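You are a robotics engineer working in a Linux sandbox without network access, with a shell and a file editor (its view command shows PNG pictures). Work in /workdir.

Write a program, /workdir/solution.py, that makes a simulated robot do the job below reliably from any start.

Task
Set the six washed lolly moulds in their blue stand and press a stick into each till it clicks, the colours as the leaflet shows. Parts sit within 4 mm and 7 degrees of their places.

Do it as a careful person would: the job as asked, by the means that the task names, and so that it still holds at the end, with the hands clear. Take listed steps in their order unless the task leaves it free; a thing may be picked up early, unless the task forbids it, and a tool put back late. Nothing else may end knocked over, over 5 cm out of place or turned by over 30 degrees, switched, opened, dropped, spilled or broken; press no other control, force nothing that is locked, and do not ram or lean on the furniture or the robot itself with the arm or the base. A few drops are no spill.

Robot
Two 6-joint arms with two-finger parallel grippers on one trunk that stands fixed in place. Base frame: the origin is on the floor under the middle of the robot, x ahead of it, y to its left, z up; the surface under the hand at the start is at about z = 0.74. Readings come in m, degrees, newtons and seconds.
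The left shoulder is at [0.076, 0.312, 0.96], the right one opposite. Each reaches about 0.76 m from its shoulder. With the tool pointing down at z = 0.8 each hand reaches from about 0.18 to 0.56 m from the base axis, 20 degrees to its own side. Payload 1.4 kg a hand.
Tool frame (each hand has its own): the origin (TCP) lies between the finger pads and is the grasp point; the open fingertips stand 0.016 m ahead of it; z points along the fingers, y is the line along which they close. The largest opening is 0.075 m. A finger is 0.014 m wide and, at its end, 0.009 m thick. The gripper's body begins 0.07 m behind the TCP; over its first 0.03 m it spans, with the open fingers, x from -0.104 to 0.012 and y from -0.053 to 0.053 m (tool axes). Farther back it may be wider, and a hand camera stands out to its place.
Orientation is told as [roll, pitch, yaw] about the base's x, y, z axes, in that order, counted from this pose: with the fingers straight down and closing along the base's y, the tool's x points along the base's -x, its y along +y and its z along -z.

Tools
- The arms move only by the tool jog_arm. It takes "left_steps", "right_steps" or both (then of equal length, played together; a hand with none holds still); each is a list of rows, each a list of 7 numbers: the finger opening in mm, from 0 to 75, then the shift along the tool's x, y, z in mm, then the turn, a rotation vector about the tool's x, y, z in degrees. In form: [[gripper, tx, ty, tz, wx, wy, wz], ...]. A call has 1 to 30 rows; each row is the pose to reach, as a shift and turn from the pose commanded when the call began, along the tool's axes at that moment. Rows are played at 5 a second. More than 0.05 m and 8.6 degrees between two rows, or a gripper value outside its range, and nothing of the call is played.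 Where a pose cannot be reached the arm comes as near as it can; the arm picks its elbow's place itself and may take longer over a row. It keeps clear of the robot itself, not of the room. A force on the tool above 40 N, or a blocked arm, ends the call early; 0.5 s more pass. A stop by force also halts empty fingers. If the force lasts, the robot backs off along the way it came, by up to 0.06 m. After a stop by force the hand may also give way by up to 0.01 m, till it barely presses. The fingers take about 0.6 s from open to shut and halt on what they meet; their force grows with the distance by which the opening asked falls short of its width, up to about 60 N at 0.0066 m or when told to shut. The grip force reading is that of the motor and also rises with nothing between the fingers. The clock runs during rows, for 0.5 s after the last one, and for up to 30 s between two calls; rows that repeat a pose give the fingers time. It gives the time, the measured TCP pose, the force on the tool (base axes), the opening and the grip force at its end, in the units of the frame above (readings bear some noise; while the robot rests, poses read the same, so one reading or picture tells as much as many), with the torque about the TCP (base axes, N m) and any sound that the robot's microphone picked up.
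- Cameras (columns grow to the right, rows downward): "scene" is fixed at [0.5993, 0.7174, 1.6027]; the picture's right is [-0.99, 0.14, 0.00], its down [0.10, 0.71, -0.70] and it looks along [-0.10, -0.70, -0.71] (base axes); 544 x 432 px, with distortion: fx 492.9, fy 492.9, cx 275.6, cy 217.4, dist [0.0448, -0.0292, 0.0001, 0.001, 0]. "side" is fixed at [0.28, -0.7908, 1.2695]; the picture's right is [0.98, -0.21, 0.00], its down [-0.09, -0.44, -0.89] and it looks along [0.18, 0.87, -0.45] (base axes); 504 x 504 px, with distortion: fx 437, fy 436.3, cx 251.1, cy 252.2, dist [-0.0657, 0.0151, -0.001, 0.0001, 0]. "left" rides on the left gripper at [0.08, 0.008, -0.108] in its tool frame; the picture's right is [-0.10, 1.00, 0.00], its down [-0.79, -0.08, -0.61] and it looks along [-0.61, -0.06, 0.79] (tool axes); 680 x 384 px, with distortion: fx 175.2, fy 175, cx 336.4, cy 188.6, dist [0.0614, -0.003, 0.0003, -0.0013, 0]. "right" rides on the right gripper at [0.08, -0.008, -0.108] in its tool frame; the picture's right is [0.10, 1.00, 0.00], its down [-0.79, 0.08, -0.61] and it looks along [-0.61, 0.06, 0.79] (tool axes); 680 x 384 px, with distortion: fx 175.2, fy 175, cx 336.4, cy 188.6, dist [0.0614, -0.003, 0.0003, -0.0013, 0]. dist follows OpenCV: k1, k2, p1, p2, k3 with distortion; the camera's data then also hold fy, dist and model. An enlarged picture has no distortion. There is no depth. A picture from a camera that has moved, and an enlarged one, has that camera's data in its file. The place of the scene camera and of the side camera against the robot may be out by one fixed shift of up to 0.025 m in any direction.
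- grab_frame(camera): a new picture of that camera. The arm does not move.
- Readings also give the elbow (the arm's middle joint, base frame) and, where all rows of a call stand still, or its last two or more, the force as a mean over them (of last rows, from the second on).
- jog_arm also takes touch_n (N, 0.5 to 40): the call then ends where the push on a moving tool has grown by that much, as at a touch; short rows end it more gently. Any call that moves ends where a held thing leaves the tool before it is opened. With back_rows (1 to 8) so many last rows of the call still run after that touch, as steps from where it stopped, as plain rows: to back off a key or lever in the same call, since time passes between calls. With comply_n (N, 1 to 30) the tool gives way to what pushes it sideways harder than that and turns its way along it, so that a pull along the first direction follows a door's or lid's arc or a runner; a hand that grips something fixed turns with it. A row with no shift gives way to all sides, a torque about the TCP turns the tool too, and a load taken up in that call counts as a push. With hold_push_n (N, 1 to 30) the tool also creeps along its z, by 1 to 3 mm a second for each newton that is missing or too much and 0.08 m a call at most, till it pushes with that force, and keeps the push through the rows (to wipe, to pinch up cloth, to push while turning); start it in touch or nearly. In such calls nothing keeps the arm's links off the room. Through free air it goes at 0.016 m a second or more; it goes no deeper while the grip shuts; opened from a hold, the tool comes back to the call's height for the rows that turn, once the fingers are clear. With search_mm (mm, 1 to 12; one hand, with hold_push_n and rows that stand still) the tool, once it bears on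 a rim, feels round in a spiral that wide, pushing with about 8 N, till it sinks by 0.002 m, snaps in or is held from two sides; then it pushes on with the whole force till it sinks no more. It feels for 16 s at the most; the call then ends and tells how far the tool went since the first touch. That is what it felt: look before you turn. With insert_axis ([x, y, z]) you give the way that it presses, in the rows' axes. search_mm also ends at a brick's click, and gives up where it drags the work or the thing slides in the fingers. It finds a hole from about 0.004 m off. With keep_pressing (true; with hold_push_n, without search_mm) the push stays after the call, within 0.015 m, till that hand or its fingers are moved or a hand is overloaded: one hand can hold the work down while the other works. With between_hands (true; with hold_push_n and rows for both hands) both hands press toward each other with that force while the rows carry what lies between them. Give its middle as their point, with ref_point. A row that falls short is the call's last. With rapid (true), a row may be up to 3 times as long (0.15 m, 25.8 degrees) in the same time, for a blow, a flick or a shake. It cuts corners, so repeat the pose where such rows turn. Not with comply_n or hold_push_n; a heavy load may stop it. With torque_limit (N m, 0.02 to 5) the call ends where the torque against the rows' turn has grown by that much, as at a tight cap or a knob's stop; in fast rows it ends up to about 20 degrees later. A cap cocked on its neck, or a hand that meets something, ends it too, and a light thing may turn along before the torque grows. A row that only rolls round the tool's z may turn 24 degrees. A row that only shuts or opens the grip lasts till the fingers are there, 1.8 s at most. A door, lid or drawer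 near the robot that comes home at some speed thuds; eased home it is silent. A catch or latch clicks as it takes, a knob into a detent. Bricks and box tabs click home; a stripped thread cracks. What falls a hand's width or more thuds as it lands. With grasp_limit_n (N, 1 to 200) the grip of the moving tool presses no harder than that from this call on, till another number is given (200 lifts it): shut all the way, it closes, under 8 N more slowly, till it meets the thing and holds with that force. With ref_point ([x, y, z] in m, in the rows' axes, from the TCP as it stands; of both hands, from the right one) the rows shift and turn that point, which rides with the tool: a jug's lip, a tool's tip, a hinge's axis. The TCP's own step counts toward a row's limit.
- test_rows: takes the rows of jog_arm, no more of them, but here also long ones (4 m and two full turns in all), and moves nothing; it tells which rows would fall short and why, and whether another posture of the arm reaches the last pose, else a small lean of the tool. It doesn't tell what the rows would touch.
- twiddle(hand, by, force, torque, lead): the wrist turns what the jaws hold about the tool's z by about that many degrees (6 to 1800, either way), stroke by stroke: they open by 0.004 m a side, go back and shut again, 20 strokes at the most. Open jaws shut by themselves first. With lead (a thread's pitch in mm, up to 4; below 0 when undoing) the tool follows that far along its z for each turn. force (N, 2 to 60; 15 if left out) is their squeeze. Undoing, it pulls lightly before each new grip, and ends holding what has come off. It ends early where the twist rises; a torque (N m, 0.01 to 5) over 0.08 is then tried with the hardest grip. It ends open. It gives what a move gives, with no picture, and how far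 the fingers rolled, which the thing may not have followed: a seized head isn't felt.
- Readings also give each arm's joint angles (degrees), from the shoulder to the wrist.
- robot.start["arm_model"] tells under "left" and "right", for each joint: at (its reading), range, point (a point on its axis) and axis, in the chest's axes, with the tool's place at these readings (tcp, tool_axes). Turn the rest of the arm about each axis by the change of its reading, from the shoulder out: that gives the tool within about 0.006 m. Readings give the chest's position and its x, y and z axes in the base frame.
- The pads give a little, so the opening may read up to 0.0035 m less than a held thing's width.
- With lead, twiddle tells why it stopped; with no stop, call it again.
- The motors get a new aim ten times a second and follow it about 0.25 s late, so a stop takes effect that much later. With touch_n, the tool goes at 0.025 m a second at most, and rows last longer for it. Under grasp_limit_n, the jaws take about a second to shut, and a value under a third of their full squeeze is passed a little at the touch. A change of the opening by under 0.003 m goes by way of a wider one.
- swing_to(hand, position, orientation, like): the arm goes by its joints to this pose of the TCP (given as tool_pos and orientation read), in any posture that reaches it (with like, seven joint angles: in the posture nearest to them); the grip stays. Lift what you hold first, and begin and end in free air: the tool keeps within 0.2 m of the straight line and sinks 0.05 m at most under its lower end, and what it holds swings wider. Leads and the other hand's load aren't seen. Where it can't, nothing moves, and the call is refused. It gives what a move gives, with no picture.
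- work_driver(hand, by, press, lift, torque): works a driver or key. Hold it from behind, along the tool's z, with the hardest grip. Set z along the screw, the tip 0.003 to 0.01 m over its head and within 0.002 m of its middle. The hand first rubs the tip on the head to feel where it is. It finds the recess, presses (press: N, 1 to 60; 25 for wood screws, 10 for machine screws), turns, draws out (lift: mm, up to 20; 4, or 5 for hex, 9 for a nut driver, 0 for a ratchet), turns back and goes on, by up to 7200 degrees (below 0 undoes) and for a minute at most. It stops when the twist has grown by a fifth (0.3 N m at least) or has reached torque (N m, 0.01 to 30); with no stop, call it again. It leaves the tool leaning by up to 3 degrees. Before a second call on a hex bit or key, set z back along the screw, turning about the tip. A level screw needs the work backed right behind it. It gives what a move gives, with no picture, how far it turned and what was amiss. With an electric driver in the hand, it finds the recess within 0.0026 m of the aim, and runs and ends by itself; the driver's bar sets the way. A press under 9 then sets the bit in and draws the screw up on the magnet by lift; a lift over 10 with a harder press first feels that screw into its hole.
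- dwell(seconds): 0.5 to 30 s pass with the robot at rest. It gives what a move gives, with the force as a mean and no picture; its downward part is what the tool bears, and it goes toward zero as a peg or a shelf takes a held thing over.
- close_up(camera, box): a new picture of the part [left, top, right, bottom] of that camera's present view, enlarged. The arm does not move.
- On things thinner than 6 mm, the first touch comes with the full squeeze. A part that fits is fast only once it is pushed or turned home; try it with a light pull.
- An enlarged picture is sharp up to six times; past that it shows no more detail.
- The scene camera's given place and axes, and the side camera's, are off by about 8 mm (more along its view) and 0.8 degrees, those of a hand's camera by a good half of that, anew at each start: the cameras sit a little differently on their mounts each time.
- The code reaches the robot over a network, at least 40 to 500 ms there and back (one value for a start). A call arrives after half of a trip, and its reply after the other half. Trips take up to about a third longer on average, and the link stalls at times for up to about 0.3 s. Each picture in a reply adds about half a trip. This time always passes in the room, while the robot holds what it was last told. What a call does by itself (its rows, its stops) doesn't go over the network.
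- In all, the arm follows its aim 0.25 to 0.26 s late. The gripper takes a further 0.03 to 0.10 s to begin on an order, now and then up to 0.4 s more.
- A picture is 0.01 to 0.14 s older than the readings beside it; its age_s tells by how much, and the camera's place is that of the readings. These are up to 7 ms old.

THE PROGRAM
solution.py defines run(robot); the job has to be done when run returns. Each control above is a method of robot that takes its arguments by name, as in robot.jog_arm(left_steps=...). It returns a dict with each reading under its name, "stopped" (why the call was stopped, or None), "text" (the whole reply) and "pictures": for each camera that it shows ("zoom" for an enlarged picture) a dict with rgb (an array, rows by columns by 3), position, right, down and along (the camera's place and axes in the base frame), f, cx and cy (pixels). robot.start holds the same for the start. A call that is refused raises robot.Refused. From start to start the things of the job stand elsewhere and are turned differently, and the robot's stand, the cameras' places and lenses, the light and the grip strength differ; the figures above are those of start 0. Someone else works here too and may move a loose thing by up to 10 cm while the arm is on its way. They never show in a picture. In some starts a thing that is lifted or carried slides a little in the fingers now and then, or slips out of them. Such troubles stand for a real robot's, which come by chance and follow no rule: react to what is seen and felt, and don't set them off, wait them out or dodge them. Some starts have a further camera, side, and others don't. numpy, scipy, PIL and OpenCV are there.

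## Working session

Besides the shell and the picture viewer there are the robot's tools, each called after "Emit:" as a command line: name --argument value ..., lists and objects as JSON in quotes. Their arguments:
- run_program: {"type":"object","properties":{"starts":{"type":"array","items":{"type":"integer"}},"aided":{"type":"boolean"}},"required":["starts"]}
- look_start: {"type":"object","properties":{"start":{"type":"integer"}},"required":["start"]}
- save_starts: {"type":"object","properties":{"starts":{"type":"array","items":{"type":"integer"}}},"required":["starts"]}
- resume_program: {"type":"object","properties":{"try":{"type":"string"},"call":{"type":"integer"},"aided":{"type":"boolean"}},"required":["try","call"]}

Start 0 reads:
time_s: 0.0
left_tool_pos: [0.2537, 0.4723, 0.9899]
left_orientation: [0.5, 0.0, 0.3]
left_ft_force: [0.3, 0.5, 0.6]
left_moment: [0.0, 0.0, -0.02]
left_gripper_width: 0.0751
left_grip_force: 0.1
left_joint angles: [-35.8, 4.5, 0.0, 97.7, 77.6, 90.4, -35.5]
left_elbow: [0.0936, 0.3241, 1.2243]
right_tool_pos: [0.308, -0.131, 1.0121]
right_orientation: [-0.1, -0.2, 0.3]
right_ft_force: [-1.4, -0.6, -0.4]
right_moment: [-0.02, -0.06, -0.03]
right_gripper_width: 0.0752
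right_grip_force: 0.1
right_joint angles: [30.2, 14.8, 0.0, 80.4, 84.6, 90.2, 29.9]
right_elbow: [0.1356, -0.2575, 1.2143]
chest position: [-0.0001, 0.0, 0.96]
chest axes: [[1.0, -0.0002, 0.0], [0.0002, 1.0, 0.0], [0.0, 0.0, 1.0]]
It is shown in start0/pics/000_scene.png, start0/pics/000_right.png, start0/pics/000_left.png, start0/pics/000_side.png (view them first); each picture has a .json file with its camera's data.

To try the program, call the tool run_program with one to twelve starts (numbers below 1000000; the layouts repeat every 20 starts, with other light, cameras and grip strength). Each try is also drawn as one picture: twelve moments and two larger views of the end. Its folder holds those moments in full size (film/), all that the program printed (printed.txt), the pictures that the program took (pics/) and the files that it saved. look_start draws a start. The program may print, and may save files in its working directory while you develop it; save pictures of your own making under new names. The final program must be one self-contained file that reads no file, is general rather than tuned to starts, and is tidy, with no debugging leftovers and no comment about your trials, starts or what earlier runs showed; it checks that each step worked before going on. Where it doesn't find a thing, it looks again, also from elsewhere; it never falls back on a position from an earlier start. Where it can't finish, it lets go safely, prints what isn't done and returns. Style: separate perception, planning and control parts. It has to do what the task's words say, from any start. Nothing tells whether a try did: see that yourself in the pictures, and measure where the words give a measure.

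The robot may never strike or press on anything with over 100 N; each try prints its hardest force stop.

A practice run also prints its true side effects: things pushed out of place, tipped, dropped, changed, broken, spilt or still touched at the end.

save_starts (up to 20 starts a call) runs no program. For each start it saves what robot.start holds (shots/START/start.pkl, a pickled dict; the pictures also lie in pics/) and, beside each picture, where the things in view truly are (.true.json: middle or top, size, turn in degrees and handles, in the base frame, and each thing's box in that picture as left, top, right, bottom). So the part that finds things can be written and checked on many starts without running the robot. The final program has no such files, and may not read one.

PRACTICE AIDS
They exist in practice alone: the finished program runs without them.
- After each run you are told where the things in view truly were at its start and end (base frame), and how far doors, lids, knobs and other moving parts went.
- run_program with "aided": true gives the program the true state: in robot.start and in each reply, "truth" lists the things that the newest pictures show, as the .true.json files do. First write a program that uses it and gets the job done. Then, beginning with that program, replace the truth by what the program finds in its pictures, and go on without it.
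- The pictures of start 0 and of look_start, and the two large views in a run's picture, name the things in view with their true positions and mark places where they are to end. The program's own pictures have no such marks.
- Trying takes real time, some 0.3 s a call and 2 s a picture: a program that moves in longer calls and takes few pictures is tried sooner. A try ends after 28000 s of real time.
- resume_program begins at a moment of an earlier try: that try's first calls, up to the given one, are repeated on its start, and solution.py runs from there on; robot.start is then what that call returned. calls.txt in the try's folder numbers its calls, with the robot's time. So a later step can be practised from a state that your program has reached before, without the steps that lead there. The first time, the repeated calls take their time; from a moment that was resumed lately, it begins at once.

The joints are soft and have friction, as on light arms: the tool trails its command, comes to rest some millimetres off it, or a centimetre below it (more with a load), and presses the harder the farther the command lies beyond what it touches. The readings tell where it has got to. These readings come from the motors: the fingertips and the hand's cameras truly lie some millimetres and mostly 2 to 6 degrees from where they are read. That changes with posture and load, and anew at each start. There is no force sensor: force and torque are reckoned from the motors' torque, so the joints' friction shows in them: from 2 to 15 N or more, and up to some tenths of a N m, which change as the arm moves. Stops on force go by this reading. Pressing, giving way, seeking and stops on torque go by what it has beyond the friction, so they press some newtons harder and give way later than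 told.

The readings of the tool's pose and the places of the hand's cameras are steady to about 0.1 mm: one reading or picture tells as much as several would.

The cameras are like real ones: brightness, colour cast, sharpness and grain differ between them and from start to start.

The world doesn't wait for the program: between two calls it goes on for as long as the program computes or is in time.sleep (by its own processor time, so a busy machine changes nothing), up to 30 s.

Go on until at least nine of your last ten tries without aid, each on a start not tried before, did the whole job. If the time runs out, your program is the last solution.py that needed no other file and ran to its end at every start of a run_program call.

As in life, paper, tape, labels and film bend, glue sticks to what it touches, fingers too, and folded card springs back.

```bash
cd /workdir; ls -laR . | head -50; nproc; python3 -V; pip list 2>/dev/null | head -50
```

```text
.:
total 16
drwxr-xr-x  4 agent agent 4096 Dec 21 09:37 .
drwxr-xr-x 22 root  root  4096 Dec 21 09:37 ..
drwxr-xr-x  2 agent agent 4096 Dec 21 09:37 pics
drwxr-xr-x  3 agent agent 4096 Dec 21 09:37 start0

./pics:
total 8
drwxr-xr-x 2 agent agent 4096 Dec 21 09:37 .
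drwxr-xr-x 4 agent agent 4096 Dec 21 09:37 ..

./start0:
total 12
drwxr-xr-x 3 agent agent 4096 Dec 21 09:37 .
drwxr-xr-x 4 agent agent 4096 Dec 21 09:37 ..
drwxr-xr-x 2 agent agent 4096 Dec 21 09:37 pics

./start0/pics:
total 1324
drwxr-xr-x 2 agent agent   4096 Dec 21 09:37 .
drwxr-xr-x 3 agent agent   4096 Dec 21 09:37 ..
-rw-r--r-- 1 agent agent    276 Jan  1  1970 000_left.json
-rw-r--r-- 1 agent agent 345291 Jan  1  1970 000_left.png
-rw-r--r-- 1 agent agent    275 Jan  1  1970 000_right.json
-rw-r--r-- 1 agent agent 323563 Jan  1  1970 000_right.png
-rw-r--r-- 1 agent agent    274 Jan  1  1970 000_scene.json
-rw-r--r-- 1 agent agent 322611 Jan  1  1970 000_scene.png
-rw-r--r-- 1 agent agent    270 Jan  1  1970 000_side.json
-rw-r--r-- 1 agent agent 335350 Jan  1  1970 000_side.png
2
Python 3.13.15
```

View /workdir/start0/pics/000_scene.png

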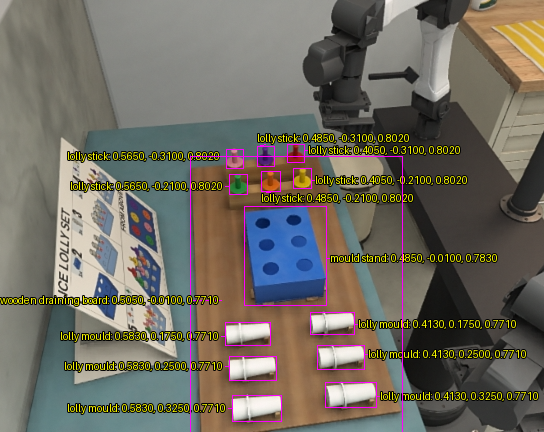

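View /workdir/start0/pics/000_right.png

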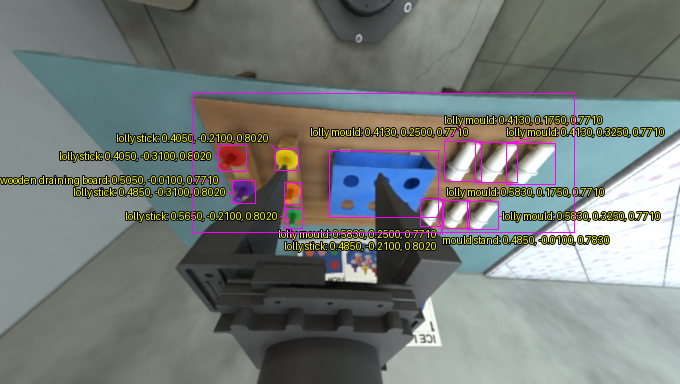

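View /workdir/start0/pics/000_left.png

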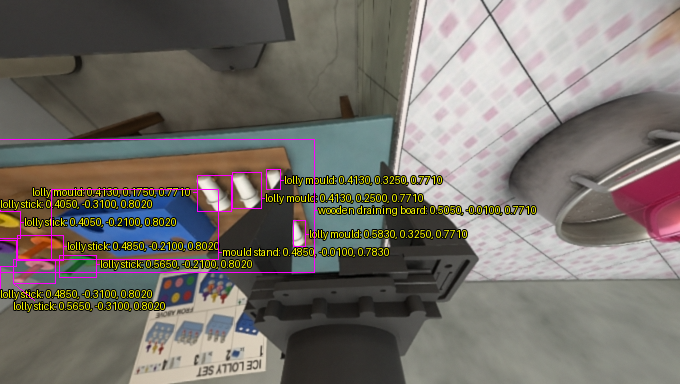

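View /workdir/start0/pics/000_side.png

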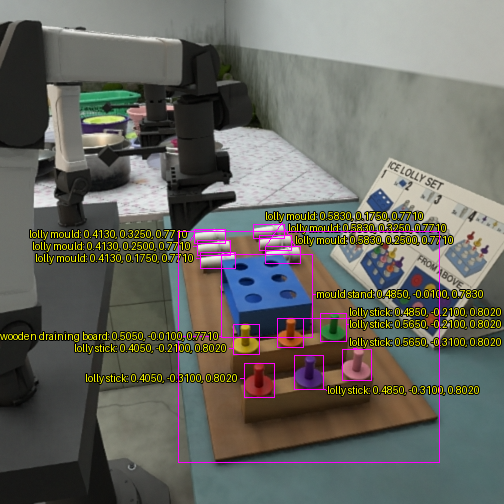

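Emit:
save_starts --starts '[0,1,2,3,4,5,6,7,8,9,10,11,12,13,14,15,16,17,18,19]'

```text
shots/0: start.pkl, pics/000_scene.true.json, pics/000_right.true.json, pics/000_left.true.json, pics/000_side.true.json
shots/1: start.pkl, pics/000_scene.true.json, pics/000_right.true.json, pics/000_left.true.json, pics/000_side.true.json
shots/2: start.pkl, pics/000_scene.true.json, pics/000_right.true.json, pics/000_left.true.json, pics/000_side.true.json
shots/3: start.pkl, pics/000_scene.true.json, pics/000_right.true.json, pics/000_left.true.json, pics/000_side.true.json
shots/4: start.pkl, pics/000_scene.true.json, pics/000_right.true.json, pics/000_left.true.json, pics/000_side.true.json
shots/5: start.pkl, pics/000_scene.true.json, pics/000_right.true.json, pics/000_left.true.json, pics/000_side.true.json
shots/6: start.pkl, pics/000_scene.true.json, pics/000_right.true.json, pics/000_left.true.json, pics/000_side.true.json
shots/7: start.pkl, pics/000_scene.true.json, pics/000_right.true.json, pics/000_left.true.json, pics/000_side.true.json
shots/8: start.pkl, pics/000_scene.true.json, pics/000_right.true.json, pics/000_left.true.json, pics/000_side.true.json
shots/9: start.pkl, pics/000_scene.true.json, pics/000_right.true.json, pics/000_left.true.json, pics/000_side.true.json
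shots/10: start.pkl, pics/000_scene.true.json, pics/000_right.true.json, pics/000_left.true.json, pics/000_side.true.json
shots/11: start.pkl, pics/000_scene.true.json, pics/000_right.true.json, pics/000_left.true.json, pics/000_side.true.json
shots/12: start.pkl, pics/000_scene.true.json, pics/000_right.true.json, pics/000_left.true.json, pics/000_side.true.json
shots/13: start.pkl, pics/000_scene.true.json, pics/000_right.true.json, pics/000_left.true.json, pics/000_side.true.json
shots/14: start.pkl, pics/000_scene.true.json, pics/000_right.true.json, pics/000_left.true.json, pics/000_side.true.json
shots/15: start.pkl, pics/000_scene.true.json, pics/000_right.true.json, pics/000_left.true.json, pics/000_side.true.json
shots/16: start.pkl, pics/000_scene.true.json, pics/000_right.true.json, pics/000_left.true.json, pics/000_side.true.json
shots/17: start.pkl, pics/000_scene.true.json, pics/000_right.true.json, pics/000_left.true.json, pics/000_side.true.json
shots/18: start.pkl, pics/000_scene.true.json, pics/000_right.true.json, pics/000_left.true.json, pics/000_side.true.json
shots/19: start.pkl, pics/000_scene.true.json, pics/000_right.true.json, pics/000_left.true.json, pics/000_side.true.json
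```

```bash
cd /workdir; cat start0/pics/*.json; python3 -c "
import numpy, scipy, cv2, PIL; print(numpy.__version__, scipy.__version__, cv2.__version__, PIL.__version__)"; python3 -c "import matplotlib; print(matplotlib.__version__)"; free -g
```

```text
{"position": [0.174, 0.4784, 1.0979], "right": [0.0937, 0.9956, 0.0075], "down": [0.7875, -0.0787, 0.6113], "along": [0.6093, -0.0514, -0.7913], "f": 175.2, "cx": 336.4, "cy": 188.6, "fy": 175.0, "dist": [0.0614, -0.003, 0.0003, -0.0013, 0], "model": "radial", "age_s": 0.029}{"position": [0.2262, -0.1385, 1.119], "right": [-0.102, 0.9948, -0.0031], "down": [0.7836, 0.0822, 0.6157], "along": [0.6127, 0.0604, -0.788], "f": 175.2, "cx": 336.4, "cy": 188.6, "fy": 175.0, "dist": [0.0614, -0.003, 0.0003, -0.0013, 0], "model": "radial", "age_s": 0.046}{"position": [0.5993, 0.7174, 1.6027], "right": [-0.9906, 0.1367, 0.0], "down": [0.0973, 0.7055, -0.702], "along": [-0.0959, -0.6954, -0.7122], "f": 492.9, "cx": 275.6, "cy": 217.4, "fy": 492.9, "dist": [0.0448, -0.0292, 0.0001, 0.001, 0], "model": "radial", "age_s": 0.057}{"position": [0.28, -0.7908, 1.2695], "right": [0.9783, -0.207, 0.0], "down": [-0.0932, -0.4403, -0.893], "along": [0.1849, 0.8737, -0.45], "f": 437.0, "cx": 251.1, "cy": 252.2, "fy": 436.3, "dist": [-0.0657, 0.0151, -0.001, 0.0001, 0], "model": "radial", "age_s": 0.05}2.3.5 1.16.1 4.12.0 12.3.0
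               total        used        free      shared  buff/cache   available
Mem:               3           0           3           0           0           3
Swap:              0           0           0Traceback (most recent call last):
  File "<string>", line 1, in <module>
    import matplotlib; print(matplotlib.__version__)
    ^^^^^^^^^^^^^^^^^
ModuleNotFoundError: No module named 'matplotlib'
```

```bash
cd /workdir; ls shots/0 shots/0/pics; cat shots/0/pics/000_scene.true.json; echo; python3 -c "
import pickle
d=pickle.load(open('shots/0/start.pkl','rb'))
for k,v in d.items():
    if k=='pictures':
        for c,p in v.items(): print(c,{a:(b if a!='rgb' else b.shape) for a,b in p.items()})
    else: print(k,':',v)
"
```

```text
shots/0:
pics
start.pkl

shots/0/pics:
000_left.json
000_left.png
000_left.true.json
000_right.json
000_right.png
000_right.true.json
000_scene.json
000_scene.png
000_scene.true.json
000_side.json
000_side.png
000_side.true.json
{"time_s": 0.0, "things": [{"name": "lolly mould", "centre": [0.583, 0.325, 0.771], "size": [0.043, 0.043, 0.085], "yaw": -90.0, "tilt": 90, "foot_top_z": [0.75, 0.793], "box": [232, 395, 281, 421]}, {"name": "lolly mould", "centre": [0.583, 0.25, 0.771], "size": [0.043, 0.043, 0.085], "yaw": -90.0, "tilt": 90, "foot_top_z": [0.75, 0.793], "box": [229, 356, 276, 380]}, {"name": "lolly mould", "centre": [0.583, 0.175, 0.771], "size": [0.043, 0.043, 0.085], "yaw": -90.0, "tilt": 90, "foot_top_z": [0.75, 0.793], "box": [225, 322, 270, 345]}, {"name": "lolly mould", "centre": [0.413, 0.325, 0.771], "size": [0.043, 0.043, 0.085], "yaw": -90.0, "tilt": 90, "foot_top_z": [0.75, 0.793], "box": [325, 382, 376, 407]}, {"name": "lolly mould", "centre": [0.413, 0.25, 0.771], "size": [0.043, 0.043, 0.085], "yaw": -90.0, "tilt":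 90, "foot_top_z": [0.75, 0.793], "box": [317, 345, 364, 369]}, {"name": "lolly mould", "centre": [0.413, 0.175, 0.771], "size": [0.043, 0.043, 0.085], "yaw": -90.0, "tilt": 90, "foot_top_z": [0.75, 0.793], "box": [310, 312, 354, 334]}, {"name": "lolly stick", "centre": [0.405, -0.31, 0.802], "size": [0.045, 0.045, 0.096], "yaw": -90.0, "tilt": 0, "foot_top_z": [0.754, 0.85], "box": [287, 144, 304, 162]}, {"name": "lolly stick", "centre": [0.405, -0.21, 0.802], "size": [0.045, 0.045, 0.096], "yaw": -90.0, "tilt": 0, "foot_top_z": [0.754, 0.85], "box": [293, 168, 311, 188]}, {"name": "lolly stick", "centre": [0.485, -0.31, 0.802], "size": [0.045, 0.045, 0.096], "yaw": -90.0, "tilt": 0, "foot_top_z": [0.754, 0.85], "box": [257, 146, 274, 166]}, {"name": "lolly stick", "centre": [0.565, -0.21, 0.802], "size": [0.045, 0.045, 0.096], "yaw": -90.0, "tilt": 0, "foot_top_z": [0.754, 0.85], "box": [229, 174, 247, 194]}, {"name": "lolly stick", "centre": [0.565, -0.31, 0.802], "size": [0.045, 0.045, 0.096], "yaw": -90.0, "tilt": 0, "foot_top_z": [0.754, 0.85], "box": [226, 149, 243, 168]}, {"name": "lolly stick", "centre": [0.485, -0.21, 0.802], "size": [0.045, 0.045, 0.096], "yaw": -90.0, "tilt": 0, "foot_top_z": [0.754, 0.85], "box": [261, 171, 280, 191]}, {"name": "mould stand", "centre": [0.485, -0.01, 0.783], "size": [0.216, 0.148, 0.066], "yaw": -90.0, "tilt": 0, "foot_top_z": [0.75, 0.816], "box": [244, 206, 326, 305]}, {"name": "wooden draining board", "centre": [0.505, -0.01, 0.771], "size": [0.74, 0.36, 0.063], "yaw": -90.0, "tilt": 0, "foot_top_z": [0.74, 0.803], "box": [190, 156, 402, 440]}]}
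stopped : None
text : time_s: 0.0
left_tool_pos: [0.2537, 0.4723, 0.9899]
left_orientation: [0.5, 0.0, 0.3]
left_ft_force: [0.3, 0.5, 0.6]
left_moment: [0.0, 0.0, -0.02]
left_gripper_width: 0.0751
left_grip_force: 0.1
left_joint angles: [-35.8, 4.5, 0.0, 97.7, 77.6, 90.4, -35.5]
left_elbow: [0.0936, 0.3241, 1.2243]
right_tool_pos: [0.308, -0.131, 1.0121]
right_orientation: [-0.1, -0.2, 0.3]
right_ft_force: [-1.4, -0.6, -0.4]
right_moment: [-0.02, -0.06, -0.03]
right_gripper_width: 0.0752
right_grip_force: 0.1
right_joint angles: [30.2, 14.8, 0.0, 80.4, 84.6, 90.2, 29.9]
right_elbow: [0.1356, -0.2575, 1.2143]
chest position: [-0.0001, 0.0, 0.96]
chest axes: [[1.0, -0.0002, 0.0], [0.0002, 1.0, 0.0], [0.0, 0.0, 1.0]]
time_s : 0.0
left_tool_pos : [0.2537, 0.4723, 0.9899]
left_orientation : [0.5, 0.0, 0.3]
left_ft_force : [0.3, 0.5, 0.6]
left_moment : [0.0, 0.0, -0.02]
left_gripper_width : 0.0751
left_grip_force : 0.1
left_joint angles : [-35.8, 4.5, 0.0, 97.7, 77.6, 90.4, -35.5]
left_elbow : [0.0936, 0.3241, 1.2243]
right_tool_pos : [0.308, -0.131, 1.0121]
right_orientation : [-0.1, -0.2, 0.3]
right_ft_force : [-1.4, -0.6, -0.4]
right_moment : [-0.02, -0.06, -0.03]
right_gripper_width : 0.0752
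right_grip_force : 0.1
right_joint angles : [30.2, 14.8, 0.0, 80.4, 84.6, 90.2, 29.9]
right_elbow : [0.1356, -0.2575, 1.2143]
chest position : [-0.0001, 0.0, 0.96]
chest axes : [[1.0, -0.0002, 0.0], [0.0002, 1.0, 0.0], [0.0, 0.0, 1.0]]
scene {'position': array([0.5993, 0.7174, 1.6027]), 'right': array([-0.9906,  0.1367,  0.    ]), 'down': array([ 0.0973,  0.7055, -0.702 ]), 'along': array([-0.0959, -0.6954, -0.7122]), 'f': 492.9, 'cx': 275.6, 'cy': 217.4, 'fy': 492.9, 'dist': array([ 0.0448, -0.0292,  0.0001,  0.001 ,  0.    ]), 'model': 'radial', 'age_s': 0.057, 'rgb': (432, 544, 3)}
right {'position': array([ 0.2262, -0.1385,  1.119 ]), 'right': array([-0.102 ,  0.9948, -0.0031]), 'down': array([0.7836, 0.0822, 0.6157]), 'along': array([ 0.6127,  0.0604, -0.788 ]), 'f': 175.2, 'cx': 336.4, 'cy': 188.6, 'fy': 175.0, 'dist': array([ 0.0614, -0.003 ,  0.0003, -0.0013,  0.    ]), 'model': 'radial', 'age_s': 0.046, 'rgb': (384, 680, 3)}
left {'position': array([0.174 , 0.4784, 1.0979]), 'right': array([0.0937, 0.9956, 0.0075]), 'down': array([ 0.7875, -0.0787,  0.6113]), 'along': array([ 0.6093, -0.0514, -0.7913]), 'f': 175.2, 'cx': 336.4, 'cy': 188.6, 'fy': 175.0, 'dist': array([ 0.0614, -0.003 ,  0.0003, -0.0013,  0.    ]), 'model': 'radial', 'age_s': 0.029, 'rgb': (384, 680, 3)}
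side {'position': array([ 0.28  , -0.7908,  1.2695]), 'right': array([ 0.9783, -0.207 ,  0.    ]), 'down': array([-0.0932, -0.4403, -0.893 ]), 'along': array([ 0.1849,  0.8737, -0.45  ]), 'f': 437.0, 'cx': 251.1, 'cy': 252.2, 'fy': 436.3, 'dist': array([-0.0657,  0.0151, -0.001 ,  0.0001,  0.    ]), 'model': 'radial', 'age_s': 0.05, 'rgb': (504, 504, 3)}
arm_model : {'left': {'at': [-35.78, 4.46, 0.0, 97.7, 77.59, 90.42, -35.48], 'range': [[-148.0, 173.0], [-88.0, 118.0], [0.0, 0.0], [2.0, 175.0], [-88.0, 88.0], [2.0, 178.0], [-118.0, 118.0]], 'point': [[0.06, 0.3, -0.0409], [0.0762, 0.3117, 0.0], [0.0762, 0.3117, 0.0], [0.0929, 0.3237, 0.2632], [0.2975, 0.4711, 0.2702], [0.3298, 0.4944, 0.1964], [0.2977, 0.4716, 0.1609]], 'axis': [[0.0, 0.0, -1.0], [-0.5847, 0.8113, 0.0], [0.0, 0.0, 0.0], [-0.5847, 0.8113, 0.0], [-0.5847, 0.8113, 0.0], [0.8113, 0.5847, 0.0043], [0.0008, -0.0084, 1.0]], 'slides': [False, False, False, False, False, False, False], 'tcp': [0.2536, 0.4725, 0.03], 'tool_axes': [[-1.0, -0.0052, 0.0007], [-0.0052, 1.0, 0.0085], [-0.0008, 0.0084, -1.0]]}, 'right': {'at': [30.21, 14.83, 0.0, 80.4, 84.6, 90.2, 29.88], 'range': [[-148.0, 173.0], [-88.0, 118.0], [0.0, 0.0], [2.0, 175.0], [-88.0, 88.0], [2.0, 178.0], [-118.0, 118.0]], 'point': [[0.06, -0.3, -0.0409], [0.0773, -0.2899, 0.0], [0.0773, -0.2899, 0.0], [0.1357, -0.2559, 0.2552], [0.3512, -0.1304, 0.2926], [0.3856, -0.1104, 0.2187], [0.3516, -0.1304, 0.1833]], 'axis': [[0.0, 0.0, 1.0], [-0.5032, 0.8642, 0.0], [0.0, 0.0, 0.0], [-0.5032, 0.8642, 0.0], [-0.5032, 0.8642, 0.0], [-0.8642, -0.5032, -0.0029], [0.0043, -0.0015, -1.0]], 'slides': [False, False, False, False, False, False, False], 'tcp': [0.3081, -0.1308, 0.0521], 'tool_axes': [[-1.0, -0.0058, -0.0043], [-0.0058, 1.0, -0.0016], [0.0043, -0.0015, -1.0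]]}}
```

```bash
cd /workdir; mkdir -p dev view; cat > dev/sum.py <<'E'
import pickle,json,numpy as np,cv2
ims=[]
for s in range(20):
    d=pickle.load(open(f'shots/{s}/start.pkl','rb'))
    th=json.load(open(f'shots/{s}/pics/000_scene.true.json'))['things']
    print('start',s,list(d['pictures']), d['left_tool_pos'],d['right_tool_pos'],d['chest position'],'scene',d['pictures']['scene']['position'],d['pictures']['scene']['f'],d['pictures']['scene']['rgb'].shape)
    for t in th: print('    ',t['name'],t['centre'],t['size'],t['yaw'],t['tilt'],t['foot_top_z'])
    im=d['pictures']['scene']['rgb']
    ims.append(cv2.resize(im,(544,432))[:,:,::-1].copy())
    cv2.putText(ims[-1],str(s),(10,30),0,1,(0,0,255),2)
for k in range(0,20,9):
    g=ims[k:k+9]
    while len(g)<9: g.append(np.zeros_like(ims[0]))
    cv2.imwrite(f'view/scene_{k}.png',np.vstack([np.hstack(g[i:i+3]) for i in (0,3,6)]))
E
python3 dev/sum.py | head -130
```

```text
start 0 ['scene', 'right', 'left', 'side'] [0.2537, 0.4723, 0.9899] [0.308, -0.131, 1.0121] [-0.0001, 0.0, 0.96] scene [0.5993 0.7174 1.6027] 492.9 (432, 544, 3)
     lolly mould [0.583, 0.325, 0.771] [0.043, 0.043, 0.085] -90.0 90 [0.75, 0.793]
     lolly mould [0.583, 0.25, 0.771] [0.043, 0.043, 0.085] -90.0 90 [0.75, 0.793]
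     lolly mould [0.583, 0.175, 0.771] [0.043, 0.043, 0.085] -90.0 90 [0.75, 0.793]
     lolly mould [0.413, 0.325, 0.771] [0.043, 0.043, 0.085] -90.0 90 [0.75, 0.793]
     lolly mould [0.413, 0.25, 0.771] [0.043, 0.043, 0.085] -90.0 90 [0.75, 0.793]
     lolly mould [0.413, 0.175, 0.771] [0.043, 0.043, 0.085] -90.0 90 [0.75, 0.793]
     lolly stick [0.405, -0.31, 0.802] [0.045, 0.045, 0.096] -90.0 0 [0.754, 0.85]
     lolly stick [0.405, -0.21, 0.802] [0.045, 0.045, 0.096] -90.0 0 [0.754, 0.85]
     lolly stick [0.485, -0.31, 0.802] [0.045, 0.045, 0.096] -90.0 0 [0.754, 0.85]
     lolly stick [0.565, -0.21, 0.802] [0.045, 0.045, 0.096] -90.0 0 [0.754, 0.85]
     lolly stick [0.565, -0.31, 0.802] [0.045, 0.045, 0.096] -90.0 0 [0.754, 0.85]
     lolly stick [0.485, -0.21, 0.802] [0.045, 0.045, 0.096] -90.0 0 [0.754, 0.85]
     mould stand [0.485, -0.01, 0.783] [0.216, 0.148, 0.066] -90.0 0 [0.75, 0.816]
     wooden draining board [0.505, -0.01, 0.771] [0.74, 0.36, 0.063] -90.0 0 [0.74, 0.803]
start 1 ['scene', 'right', 'left', 'side'] [0.2531, 0.4712, 0.9901] [0.269, -0.4527, 0.9914] [0.0003, -0.0001, 0.9599] scene [ 0.7613 -0.5556  1.5963] 417.4 (432, 544, 3)
     lolly mould [0.583, 0.325, 0.771] [0.043, 0.043, 0.085] -90.0 90 [0.75, 0.793]
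     lolly mould [0.583, 0.25, 0.771] [0.043, 0.043, 0.085] -90.0 90 [0.75, 0.793]
     lolly mould [0.583, 0.175, 0.771] [0.043, 0.043, 0.085] -90.0 90 [0.75, 0.793]
     lolly mould [0.413, 0.325, 0.771] [0.043, 0.043, 0.085] -90.0 90 [0.75, 0.793]
     lolly mould [0.413, 0.25, 0.771] [0.043, 0.043, 0.085] -90.0 90 [0.75, 0.793]
     lolly mould [0.413, 0.175, 0.771] [0.043, 0.043, 0.085] -90.0 90 [0.75, 0.793]
     lolly stick [0.405, -0.31, 0.802] [0.045, 0.045, 0.096] -90.0 0 [0.754, 0.85]
     lolly stick [0.405, -0.21, 0.802] [0.045, 0.045, 0.096] -90.0 0 [0.754, 0.85]
     lolly stick [0.485, -0.31, 0.802] [0.045, 0.045, 0.096] -90.0 0 [0.754, 0.85]
     lolly stick [0.565, -0.21, 0.802] [0.045, 0.045, 0.096] -90.0 0 [0.754, 0.85]
     lolly stick [0.565, -0.31, 0.802] [0.045, 0.045, 0.096] -90.0 0 [0.754, 0.85]
     lolly stick [0.485, -0.21, 0.802] [0.045, 0.045, 0.096] -90.0 0 [0.754, 0.85]
start 2 ['scene', 'right', 'left', 'side'] [0.2532, 0.4716, 0.9895] [0.2696, -0.454, 0.9902] [0.0001, -0.0001, 0.96] scene [0.3227 0.5203 1.6964] 444.4 (432, 544, 3)
     lolly mould [0.583, 0.325, 0.771] [0.043, 0.043, 0.085] -90.0 90 [0.75, 0.793]
     lolly mould [0.583, 0.25, 0.771] [0.043, 0.043, 0.085] -90.0 90 [0.75, 0.793]
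     lolly mould [0.583, 0.175, 0.771] [0.043, 0.043, 0.085] -90.0 90 [0.75, 0.793]
     lolly mould [0.413, 0.325, 0.771] [0.043, 0.043, 0.085] -90.0 90 [0.75, 0.793]
     lolly mould [0.413, 0.25, 0.771] [0.043, 0.043, 0.085] -90.0 90 [0.75, 0.793]
     lolly mould [0.413, 0.175, 0.771] [0.043, 0.043, 0.085] -90.0 90 [0.75, 0.793]
     lolly stick [0.405, -0.31, 0.802] [0.045, 0.045, 0.096] -90.0 0 [0.754, 0.85]
     lolly stick [0.405, -0.21, 0.802] [0.045, 0.045, 0.096] -90.0 0 [0.754, 0.85]
     lolly stick [0.485, -0.31, 0.802] [0.045, 0.045, 0.096] -90.0 0 [0.754, 0.85]
     lolly stick [0.565, -0.21, 0.802] [0.045, 0.045, 0.096] -90.0 0 [0.754, 0.85]
     lolly stick [0.565, -0.31, 0.802] [0.045, 0.045, 0.096] -90.0 0 [0.754, 0.85]
     lolly stick [0.485, -0.21, 0.802] [0.045, 0.045, 0.096] -90.0 0 [0.754, 0.85]
start 3 ['scene', 'right', 'left', 'side'] [0.2511, 0.4686, 1.0103] [0.3054, -0.1368, 0.9911] [0.0002, 0.0001, 0.96] scene [ 0.7243 -0.6654  1.366 ] 444.0 (432, 544, 3)
     lolly mould [0.583, 0.325, 0.771] [0.043, 0.043, 0.085] -90.0 90 [0.75, 0.793]
     lolly mould [0.583, 0.25, 0.771] [0.043, 0.043, 0.085] -90.0 90 [0.75, 0.793]
     lolly mould [0.583, 0.175, 0.771] [0.043, 0.043, 0.085] -90.0 90 [0.75, 0.793]
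     lolly mould [0.413, 0.325, 0.771] [0.043, 0.043, 0.085] -90.0 90 [0.75, 0.793]
     lolly mould [0.413, 0.25, 0.771] [0.043, 0.043, 0.085] -90.0 90 [0.75, 0.793]
     lolly mould [0.413, 0.175, 0.771] [0.043, 0.043, 0.085] -90.0 90 [0.75, 0.793]
     lolly stick [0.405, -0.31, 0.802] [0.045, 0.045, 0.096] -90.0 0 [0.754, 0.85]
     lolly stick [0.405, -0.21, 0.802] [0.045, 0.045, 0.096] -90.0 0 [0.754, 0.85]
     lolly stick [0.485, -0.31, 0.802] [0.045, 0.045, 0.096] -90.0 0 [0.754, 0.85]
     lolly stick [0.565, -0.21, 0.802] [0.045, 0.045, 0.096] -90.0 0 [0.754, 0.85]
     lolly stick [0.565, -0.31, 0.802] [0.045, 0.045, 0.096] -90.0 0 [0.754, 0.85]
     lolly stick [0.485, -0.21, 0.802] [0.045, 0.045, 0.096] -90.0 0 [0.754, 0.85]
     mould stand [0.485, -0.01, 0.783] [0.216, 0.148, 0.066] -90.0 0 [0.75, 0.816]
     wooden draining board [0.505, -0.01, 0.771] [0.74, 0.36, 0.063] -90.0 0 [0.74, 0.803]
start 4 ['scene', 'right', 'left', 'side'] [0.2514, 0.4686, 1.0226] [0.2688, -0.453, 0.9907] [0.0002, 0.0, 0.96] scene [ 0.3189 -0.5312  1.6823] 481.6 (432, 544, 3)
     lolly mould [0.583, 0.325, 0.771] [0.043, 0.043, 0.085] -90.0 90 [0.75, 0.793]
     lolly mould [0.583, 0.25, 0.771] [0.043, 0.043, 0.085] -90.0 90 [0.75, 0.793]
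     lolly mould [0.583, 0.175, 0.771] [0.043, 0.043, 0.085] -90.0 90 [0.75, 0.793]
     lolly mould [0.413, 0.325, 0.771] [0.043, 0.043, 0.085] -90.0 90 [0.75, 0.793]
     lolly mould [0.413, 0.25, 0.771] [0.043, 0.043, 0.085] -90.0 90 [0.75, 0.793]
     lolly mould [0.413, 0.175, 0.771] [0.043, 0.043, 0.085] -90.0 90 [0.75, 0.793]
     lolly stick [0.405, -0.31, 0.802] [0.045, 0.045, 0.096] -90.0 0 [0.754, 0.85]
     lolly stick [0.405, -0.21, 0.802] [0.045, 0.045, 0.096] -90.0 0 [0.754, 0.85]
     lolly stick [0.485, -0.31, 0.802] [0.045, 0.045, 0.096] -90.0 0 [0.754, 0.85]
     lolly stick [0.565, -0.21, 0.802] [0.045, 0.045, 0.096] -90.0 0 [0.754, 0.85]
     lolly stick [0.565, -0.31, 0.802] [0.045, 0.045, 0.096] -90.0 0 [0.754, 0.85]
     lolly stick [0.485, -0.21, 0.802] [0.045, 0.045, 0.096] -90.0 0 [0.754, 0.85]
start 5 ['scene', 'right', 'left', 'side'] [0.2538, 0.4721, 0.9919] [0.2697, -0.4537, 0.9904] [0.0, -0.0003, 0.9602] scene [0.7572 0.6501 1.5577] 481.2 (432, 544, 3)
     lolly mould [0.583, 0.325, 0.771] [0.043, 0.043, 0.085] -90.0 90 [0.75, 0.793]
     lolly mould [0.583, 0.25, 0.771] [0.043, 0.043, 0.085] -90.0 90 [0.75, 0.793]
     lolly mould [0.583, 0.175, 0.771] [0.043, 0.043, 0.085] -90.0 90 [0.75, 0.793]
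     lolly mould [0.413, 0.325, 0.771] [0.043, 0.043, 0.085] -90.0 90 [0.75, 0.793]
     lolly mould [0.413, 0.25, 0.771] [0.043, 0.043, 0.085] -90.0 90 [0.75, 0.793]
     lolly mould [0.413, 0.175, 0.771] [0.043, 0.043, 0.085] -90.0 90 [0.75, 0.793]
     lolly stick [0.405, -0.31, 0.802] [0.045, 0.045, 0.096] -90.0 0 [0.754, 0.85]
     lolly stick [0.405, -0.21, 0.802] [0.045, 0.045, 0.096] -90.0 0 [0.754, 0.85]
     lolly stick [0.485, -0.31, 0.802] [0.045, 0.045, 0.096] -90.0 0 [0.754, 0.85]
     lolly stick [0.565, -0.21, 0.802] [0.045, 0.045, 0.096] -90.0 0 [0.754, 0.85]
     lolly stick [0.565, -0.31, 0.802] [0.045, 0.045, 0.096] -90.0 0 [0.754, 0.85]
     lolly stick [0.485, -0.21, 0.802] [0.045, 0.045, 0.096] -90.0 0 [0.754, 0.85]
start 6 ['scene', 'right', 'left', 'side'] [0.2538, 0.4724, 1.0228] [0.2696, -0.4539, 0.9905] [0.0001, 0.0002, 0.96] scene [ 0.1293 -0.4625  1.6838] 518.6 (432, 544, 3)
     lolly mould [0.583, 0.325, 0.771] [0.043, 0.043, 0.085] -90.0 90 [0.75, 0.793]
     lolly mould [0.583, 0.25, 0.771] [0.043, 0.043, 0.085] -90.0 90 [0.75, 0.793]
     lolly mould [0.583, 0.175, 0.771] [0.043, 0.043, 0.085] -90.0 90 [0.75, 0.793]
     lolly mould [0.413, 0.325, 0.771] [0.043, 0.043, 0.085] -90.0 90 [0.75, 0.793]
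     lolly mould [0.413, 0.25, 0.771] [0.043, 0.043, 0.085] -90.0 90 [0.75, 0.793]
     lolly mould [0.413, 0.175, 0.771] [0.043, 0.043, 0.085] -90.0 90 [0.75, 0.793]
     lolly stick [0.405, -0.31, 0.802] [0.045, 0.045, 0.096] -90.0 0 [0.754, 0.85]
     lolly stick [0.405, -0.21, 0.802] [0.045, 0.045, 0.096] -90.0 0 [0.754, 0.85]
     lolly stick [0.485, -0.31, 0.802] [0.045, 0.045, 0.096] -90.0 0 [0.754, 0.85]
     lolly stick [0.565, -0.21, 0.802] [0.045, 0.045, 0.096] -90.0 0 [0.754, 0.85]
     lolly stick [0.565, -0.31, 0.802] [0.045, 0.045, 0.096] -90.0 0 [0.754, 0.85]
     lolly stick [0.485, -0.21, 0.802] [0.045, 0.045, 0.096] -90.0 0 [0.754, 0.85]
start 7 ['scene', 'right', 'left', 'side'] [0.3145, 0.1151, 0.9911] [0.267, -0.4507, 0.9906] [-0.0, -0.0002, 0.96] scene [0.1274 0.36   1.6784] 402.2 (432, 544, 3)
     lolly mould [0.583, 0.325, 0.771] [0.043, 0.043, 0.085] -90.0 90 [0.75, 0.793]
     lolly mould [0.583, 0.25, 0.771] [0.043, 0.043, 0.085] -90.0 90 [0.75, 0.793]
     lolly mould [0.583, 0.175, 0.771] [0.043, 0.043, 0.085] -90.0 90 [0.75, 0.793]
     lolly mould [0.413, 0.325, 0.771] [0.043, 0.043, 0.085] -90.0 90 [0.75, 0.793]
     lolly mould [0.413, 0.25, 0.771] [0.043, 0.043, 0.085] -90.0 90 [0.75, 0.793]
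     lolly mould [0.413, 0.175, 0.771] [0.043, 0.043, 0.085] -90.0 90 [0.75, 0.793]
     lolly stick [0.405, -0.31, 0.802] [0.045, 0.045, 0.096] -90.0 0 [0.754, 0.85]
     lolly stick [0.405, -0.21, 0.802] [0.045, 0.045, 0.096] -90.0 0 [0.754, 0.85]
     lolly stick [0.485, -0.31, 0.802] [0.045, 0.045, 0.096] -90.0 0 [0.754, 0.85]
     lolly stick [0.565, -0.21, 0.802] [0.045, 0.045, 0.096] -90.0 0 [0.754, 0.85]
     lolly stick [0.565, -0.31, 0.802] [0.045, 0.045, 0.096] -90.0 0 [0.754, 0.85]
     lolly stick [0.485, -0.21, 0.802] [0.045, 0.045, 0.096] -90.0 0 [0.754, 0.85]
     mould stand [0.485, -0.01, 0.783] [0.216, 0.148, 0.066] -90.0 0 [0.75, 0.816]
     wooden draining board [0.505, -0.01, 0.771] [0.74, 0.36, 0.063] -90.0 0 [0.74, 0.803]
start 8 ['scene', 'right', 'left', 'side'] [0.2532, 0.4714, 0.9907] [0.2697, -0.4539, 0.9914] [0.0001, 0.0, 0.9602] scene [ 0.1382 -0.4802  1.6755] 521.6 (432, 544, 3)
     lolly mould [0.583, 0.325, 0.771] [0.043, 0.043, 0.085] -90.0 90 [0.75, 0.793]
     lolly mould [0.583, 0.25, 0.771] [0.043, 0.043, 0.085] -90.0 90 [0.75, 0.793]
     lolly mould [0.583, 0.175, 0.771] [0.043, 0.043, 0.085] -90.0 90 [0.75, 0.793]
     lolly mould [0.413, 0.325, 0.771] [0.043, 0.043, 0.085] -90.0 90 [0.75, 0.793]
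     lolly mould [0.413, 0.25, 0.771] [0.043, 0.043, 0.085] -90.0 90 [0.75, 0.793]
     lolly mould [0.413, 0.175, 0.771] [0.043, 0.043, 0.085] -90.0 90 [0.75, 0.793]
     lolly stick [0.405, -0.31, 0.802] [0.045, 0.045, 0.096] -90.0 0 [0.754, 0.85]
     lolly stick [0.405, -0.21, 0.802] [0.045, 0.045, 0.096] -90.0 0 [0.754, 0.85]
     lolly stick [0.485, -0.31, 0.802] [0.045, 0.045, 0.096] -90.0 0 [0.754, 0.85]
     lolly stick [0.565, -0.21, 0.802] [0.045, 0.045, 0.096] -90.0 0 [0.754, 0.85]
     lolly stick [0.565, -0.31, 0.802] [0.045, 0.045, 0.096] -90.0 0 [0.754, 0.85]
     lolly stick [0.485, -0.21, 0.802] [0.045, 0.045, 0.096] -90.0 0 [0.754, 0.85]
start 9 ['scene', 'right', 'left', 'side'] [0.2541, 0.4725, 0.9904] [0.3052, -0.138, 0.9911] [0.0, 0.0, 0.9599] scene [ 0.8395 -0.4895  1.5587] 407.1 (432, 544, 3)
     lolly mould [0.583, 0.325, 0.771] [0.043, 0.043, 0.085] -90.0 90 [0.75, 0.793]
     lolly mould [0.583, 0.25, 0.771] [0.043, 0.043, 0.085] -90.0 90 [0.75, 0.793]
     lolly mould [0.583, 0.175, 0.771] [0.043, 0.043, 0.085] -90.0 90 [0.75, 0.793]
     lolly mould [0.413, 0.325, 0.771] [0.043, 0.043, 0.085] -90.0 90 [0.75, 0.793]
     lolly mould [0.413, 0.25, 0.771] [0.043, 0.043, 0.085] -90.0 90 [0.75, 0.793]
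     lolly mould [0.413, 0.175, 0.771] [0.043, 0.043, 0.085] -90.0 90 [0.75, 0.793]Traceback (most recent call last):
  File "/workdir/dev/sum.py", line 7, in <module>
    for t in th: print('    ',t['name'],t['centre'],t['size'],t['yaw'],t['tilt'],t['foot_top_z'])
                 ~~~~~^^^^^^^^^^^^^^^^^^^^^^^^^^^^^^^^^^^^^^^^^^^^^^^^^^^^^^^^^^^^^^^^^^^^^^^^^^^
BrokenPipeError: [Errno 32] Broken pipe
```

View /workdir/view/scene_0.png

```text
The path /workdir/view/scene_0.png does not exist. Please provide a valid path.
```

View /workdir/view/scene_9.png

```text
The path /workdir/view/scene_9.png does not exist. Please provide a valid path.
```

```bash
cd /workdir; cat > dev/sum.py <<'E'
import pickle,json,numpy as np,cv2,glob
ims=[]
allp={}
for s in range(20):
    d=pickle.load(open(f'shots/{s}/start.pkl','rb'))
    th=set()
    for f in glob.glob(f'shots/{s}/pics/*.true.json'):
        for t in json.load(open(f))['things']: th.add((t['name'],tuple(t['centre']),tuple(t['size']),t['yaw'],t['tilt']))
    for t in th: allp.setdefault(t,[]).append(s)
    print('start',s,list(d['pictures']), d['left_tool_pos'],d['right_tool_pos'],'scene',d['pictures']['scene']['position'],d['pictures']['scene']['f'],d['pictures']['left']['f'],d['pictures']['right']['f'],d['pictures']['side']['position'] if 'side' in d['pictures'] else None)
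    im=d['pictures']['scene']['rgb']
    ims.append(cv2.resize(im,(544,432))[:,:,::-1].copy())
    cv2.putText(ims[-1],str(s),(10,30),0,1,(0,0,255),2)
for t in sorted(allp): print(t,allp[t])
for k in range(0,20,9):
    g=ims[k:k+9]
    while len(g)<9: g.append(np.zeros_like(ims[0]))
    cv2.imwrite(f'view/scene_{k}.png',np.vstack([np.hstack(g[i:i+3]) for i in (0,3,6)]))
E
python3 dev/sum.py
```

```text
start 0 ['scene', 'right', 'left', 'side'] [0.2537, 0.4723, 0.9899] [0.308, -0.131, 1.0121] scene [0.5993 0.7174 1.6027] 492.9 175.2 175.2 [ 0.28   -0.7908  1.2695]
start 1 ['scene', 'right', 'left', 'side'] [0.2531, 0.4712, 0.9901] [0.269, -0.4527, 0.9914] scene [ 0.7613 -0.5556  1.5963] 417.4 175.2 175.2 [ 0.0722 -0.8156  1.0962]
start 2 ['scene', 'right', 'left', 'side'] [0.2532, 0.4716, 0.9895] [0.2696, -0.454, 0.9902] scene [0.3227 0.5203 1.6964] 444.4 175.2 175.2 [ 0.7537 -0.7865  1.2764]
start 3 ['scene', 'right', 'left', 'side'] [0.2511, 0.4686, 1.0103] [0.3054, -0.1368, 0.9911] scene [ 0.7243 -0.6654  1.366 ] 444.0 175.2 175.2 [-0.0892  0.7633  1.1754]
start 4 ['scene', 'right', 'left', 'side'] [0.2514, 0.4686, 1.0226] [0.2688, -0.453, 0.9907] scene [ 0.3189 -0.5312  1.6823] 481.6 175.2 175.2 [0.6378 0.8395 1.2741]
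start 5 ['scene', 'right', 'left', 'side'] [0.2538, 0.4721, 0.9919] [0.2697, -0.4537, 0.9904] scene [0.7572 0.6501 1.5577] 481.2 175.2 175.2 [0.3026 0.8958 1.1895]
start 6 ['scene', 'right', 'left', 'side'] [0.2538, 0.4724, 1.0228] [0.2696, -0.4539, 0.9905] scene [ 0.1293 -0.4625  1.6838] 518.6 175.2 175.2 [-0.5303  1.8856  1.4646]
start 7 ['scene', 'right', 'left', 'side'] [0.3145, 0.1151, 0.9911] [0.267, -0.4507, 0.9906] scene [0.1274 0.36   1.6784] 402.2 175.2 175.2 [0.0454 0.7216 1.1558]
start 8 ['scene', 'right', 'left', 'side'] [0.2532, 0.4714, 0.9907] [0.2697, -0.4539, 0.9914] scene [ 0.1382 -0.4802  1.6755] 521.6 175.2 175.2 [ 0.6383 -0.8603  1.2405]
start 9 ['scene', 'right', 'left', 'side'] [0.2541, 0.4725, 0.9904] [0.3052, -0.138, 0.9911] scene [ 0.8395 -0.4895  1.5587] 407.1 175.2 175.2 [ 0.4201 -0.802   1.2241]
start 10 ['scene', 'right', 'left', 'side'] [0.3079, 0.1292, 0.9911] [0.2693, -0.4538, 0.9902] scene [-0.2924  0.6354  2.217 ] 581.5 175.2 175.2 [0.0058 0.6704 1.1424]
start 11 ['scene', 'right', 'left', 'side'] [0.2531, 0.4712, 0.9902] [0.2689, -0.4528, 0.9912] scene [ 0.7948 -0.7112  1.4245] 568.5 175.2 175.2 [-1.0331  1.3982  1.7063]
start 12 ['scene', 'right', 'left', 'side'] [0.3134, 0.1145, 0.9915] [0.2667, -0.4501, 1.0168] scene [0.777  0.6499 1.4162] 445.6 175.2 175.2 [-0.041   1.0735  1.1974]
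start 13 ['scene', 'right', 'left', 'side'] [0.302, 0.1457, 0.991] [0.2668, -0.4504, 0.99] scene [0.6138 0.6052 1.5184] 419.4 175.2 175.2 [0.1453 0.7622 1.1235]
start 14 ['scene', 'right', 'left', 'side'] [0.3102, 0.1248, 0.9912] [0.269, -0.4531, 0.99] scene [0.5846 0.6355 1.479 ] 418.3 175.2 175.2 [-0.0037  1.0528  1.2575]
start 15 ['scene', 'right', 'left', 'side'] [0.3129, 0.1171, 0.9913] [0.27, -0.4542, 0.9919] scene [0.858  0.4888 1.5045] 429.1 175.2 175.2 [0.1891 0.7425 1.2329]
start 16 ['scene', 'right', 'left', 'side'] [0.299, 0.1521, 1.0293] [0.2673, -0.4502, 0.9897] scene [ 0.293  -0.5684  1.658 ] 494.1 175.2 175.2 [0.0549 1.0907 1.2117]
start 17 ['scene', 'right', 'left', 'side'] [0.2532, 0.4723, 0.9897] [0.2677, -0.4513, 1.0193] scene [0.4203 0.6706 1.5785] 458.6 175.2 175.2 [-0.0525 -0.7464  1.1143]
start 18 ['scene', 'right', 'left', 'side'] [0.3018, 0.1429, 0.9913] [0.3067, -0.1352, 0.9911] scene [ 0.6395 -0.5992  1.5077] 452.5 175.2 175.2 [-0.3049  1.3866  1.2656]
start 19 ['scene', 'right', 'left', 'side'] [0.2535, 0.473, 0.9895] [0.3043, -0.1406, 0.9911] scene [0.849  0.5991 1.571 ] 478.6 175.2 175.2 [ 0.2169 -0.7668  1.2298]
('lolly mould', (0.413, 0.175, 0.771), (0.043, 0.043, 0.085), -90.0, 90) [0, 1, 2, 3, 4, 5, 6, 7, 8, 9, 10, 11, 12, 13, 14, 15, 16, 17, 18, 19]
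('lolly mould', (0.413, 0.25, 0.771), (0.043, 0.043, 0.085), -90.0, 90) [0, 1, 2, 3, 4, 5, 6, 7, 8, 9, 10, 11, 12, 13, 14, 15, 16, 17, 18, 19]
('lolly mould', (0.413, 0.325, 0.771), (0.043, 0.043, 0.085), -90.0, 90) [0, 1, 2, 3, 4, 5, 6, 7, 8, 9, 10, 11, 12, 13, 14, 15, 16, 17, 18, 19]
('lolly mould', (0.583, 0.175, 0.771), (0.043, 0.043, 0.085), -90.0, 90) [0, 1, 2, 3, 4, 5, 6, 7, 8, 9, 10, 11, 12, 13, 14, 15, 16, 17, 18, 19]
('lolly mould', (0.583, 0.25, 0.771), (0.043, 0.043, 0.085), -90.0, 90) [0, 1, 2, 3, 4, 5, 6, 7, 8, 9, 10, 11, 12, 13, 14, 15, 16, 17, 18, 19]
('lolly mould', (0.583, 0.325, 0.771), (0.043, 0.043, 0.085), -90.0, 90) [0, 1, 2, 3, 4, 5, 6, 7, 8, 9, 10, 11, 12, 13, 14, 15, 16, 17, 18, 19]
('lolly stick', (0.405, -0.31, 0.802), (0.045, 0.045, 0.096), -90.0, 0) [0, 1, 2, 3, 4, 5, 6, 7, 8, 9, 10, 11, 12, 13, 14, 15, 16, 17, 18, 19]
('lolly stick', (0.405, -0.21, 0.802), (0.045, 0.045, 0.096), -90.0, 0) [0, 1, 2, 3, 4, 5, 6, 7, 8, 9, 10, 11, 12, 13, 14, 15, 16, 17, 18, 19]
('lolly stick', (0.485, -0.31, 0.802), (0.045, 0.045, 0.096), -90.0, 0) [0, 1, 2, 3, 4, 5, 6, 7, 8, 9, 10, 11, 12, 13, 14, 15, 16, 17, 18, 19]
('lolly stick', (0.485, -0.21, 0.802), (0.045, 0.045, 0.096), -90.0, 0) [0, 1, 2, 3, 4, 5, 6, 7, 8, 9, 10, 11, 12, 13, 14, 15, 16, 17, 18, 19]
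('lolly stick', (0.565, -0.31, 0.802), (0.045, 0.045, 0.096), -90.0, 0) [0, 1, 2, 3, 4, 5, 6, 7, 8, 9, 10, 11, 12, 13, 14, 15, 16, 17, 18, 19]
('lolly stick', (0.565, -0.21, 0.802), (0.045, 0.045, 0.096), -90.0, 0) [0, 1, 2, 3, 4, 5, 6, 7, 8, 9, 10, 11, 12, 13, 14, 15, 16, 17, 18, 19]
('mould stand', (0.485, -0.01, 0.783), (0.216, 0.148, 0.066), -90.0, 0) [0, 3, 7, 9, 10, 12, 13, 14, 15, 16, 18, 19]
('wooden draining board', (0.505, -0.01, 0.771), (0.74, 0.36, 0.063), -90.0, 0) [0, 3, 7, 9, 10, 12, 13, 14, 15, 16, 18, 19]
```

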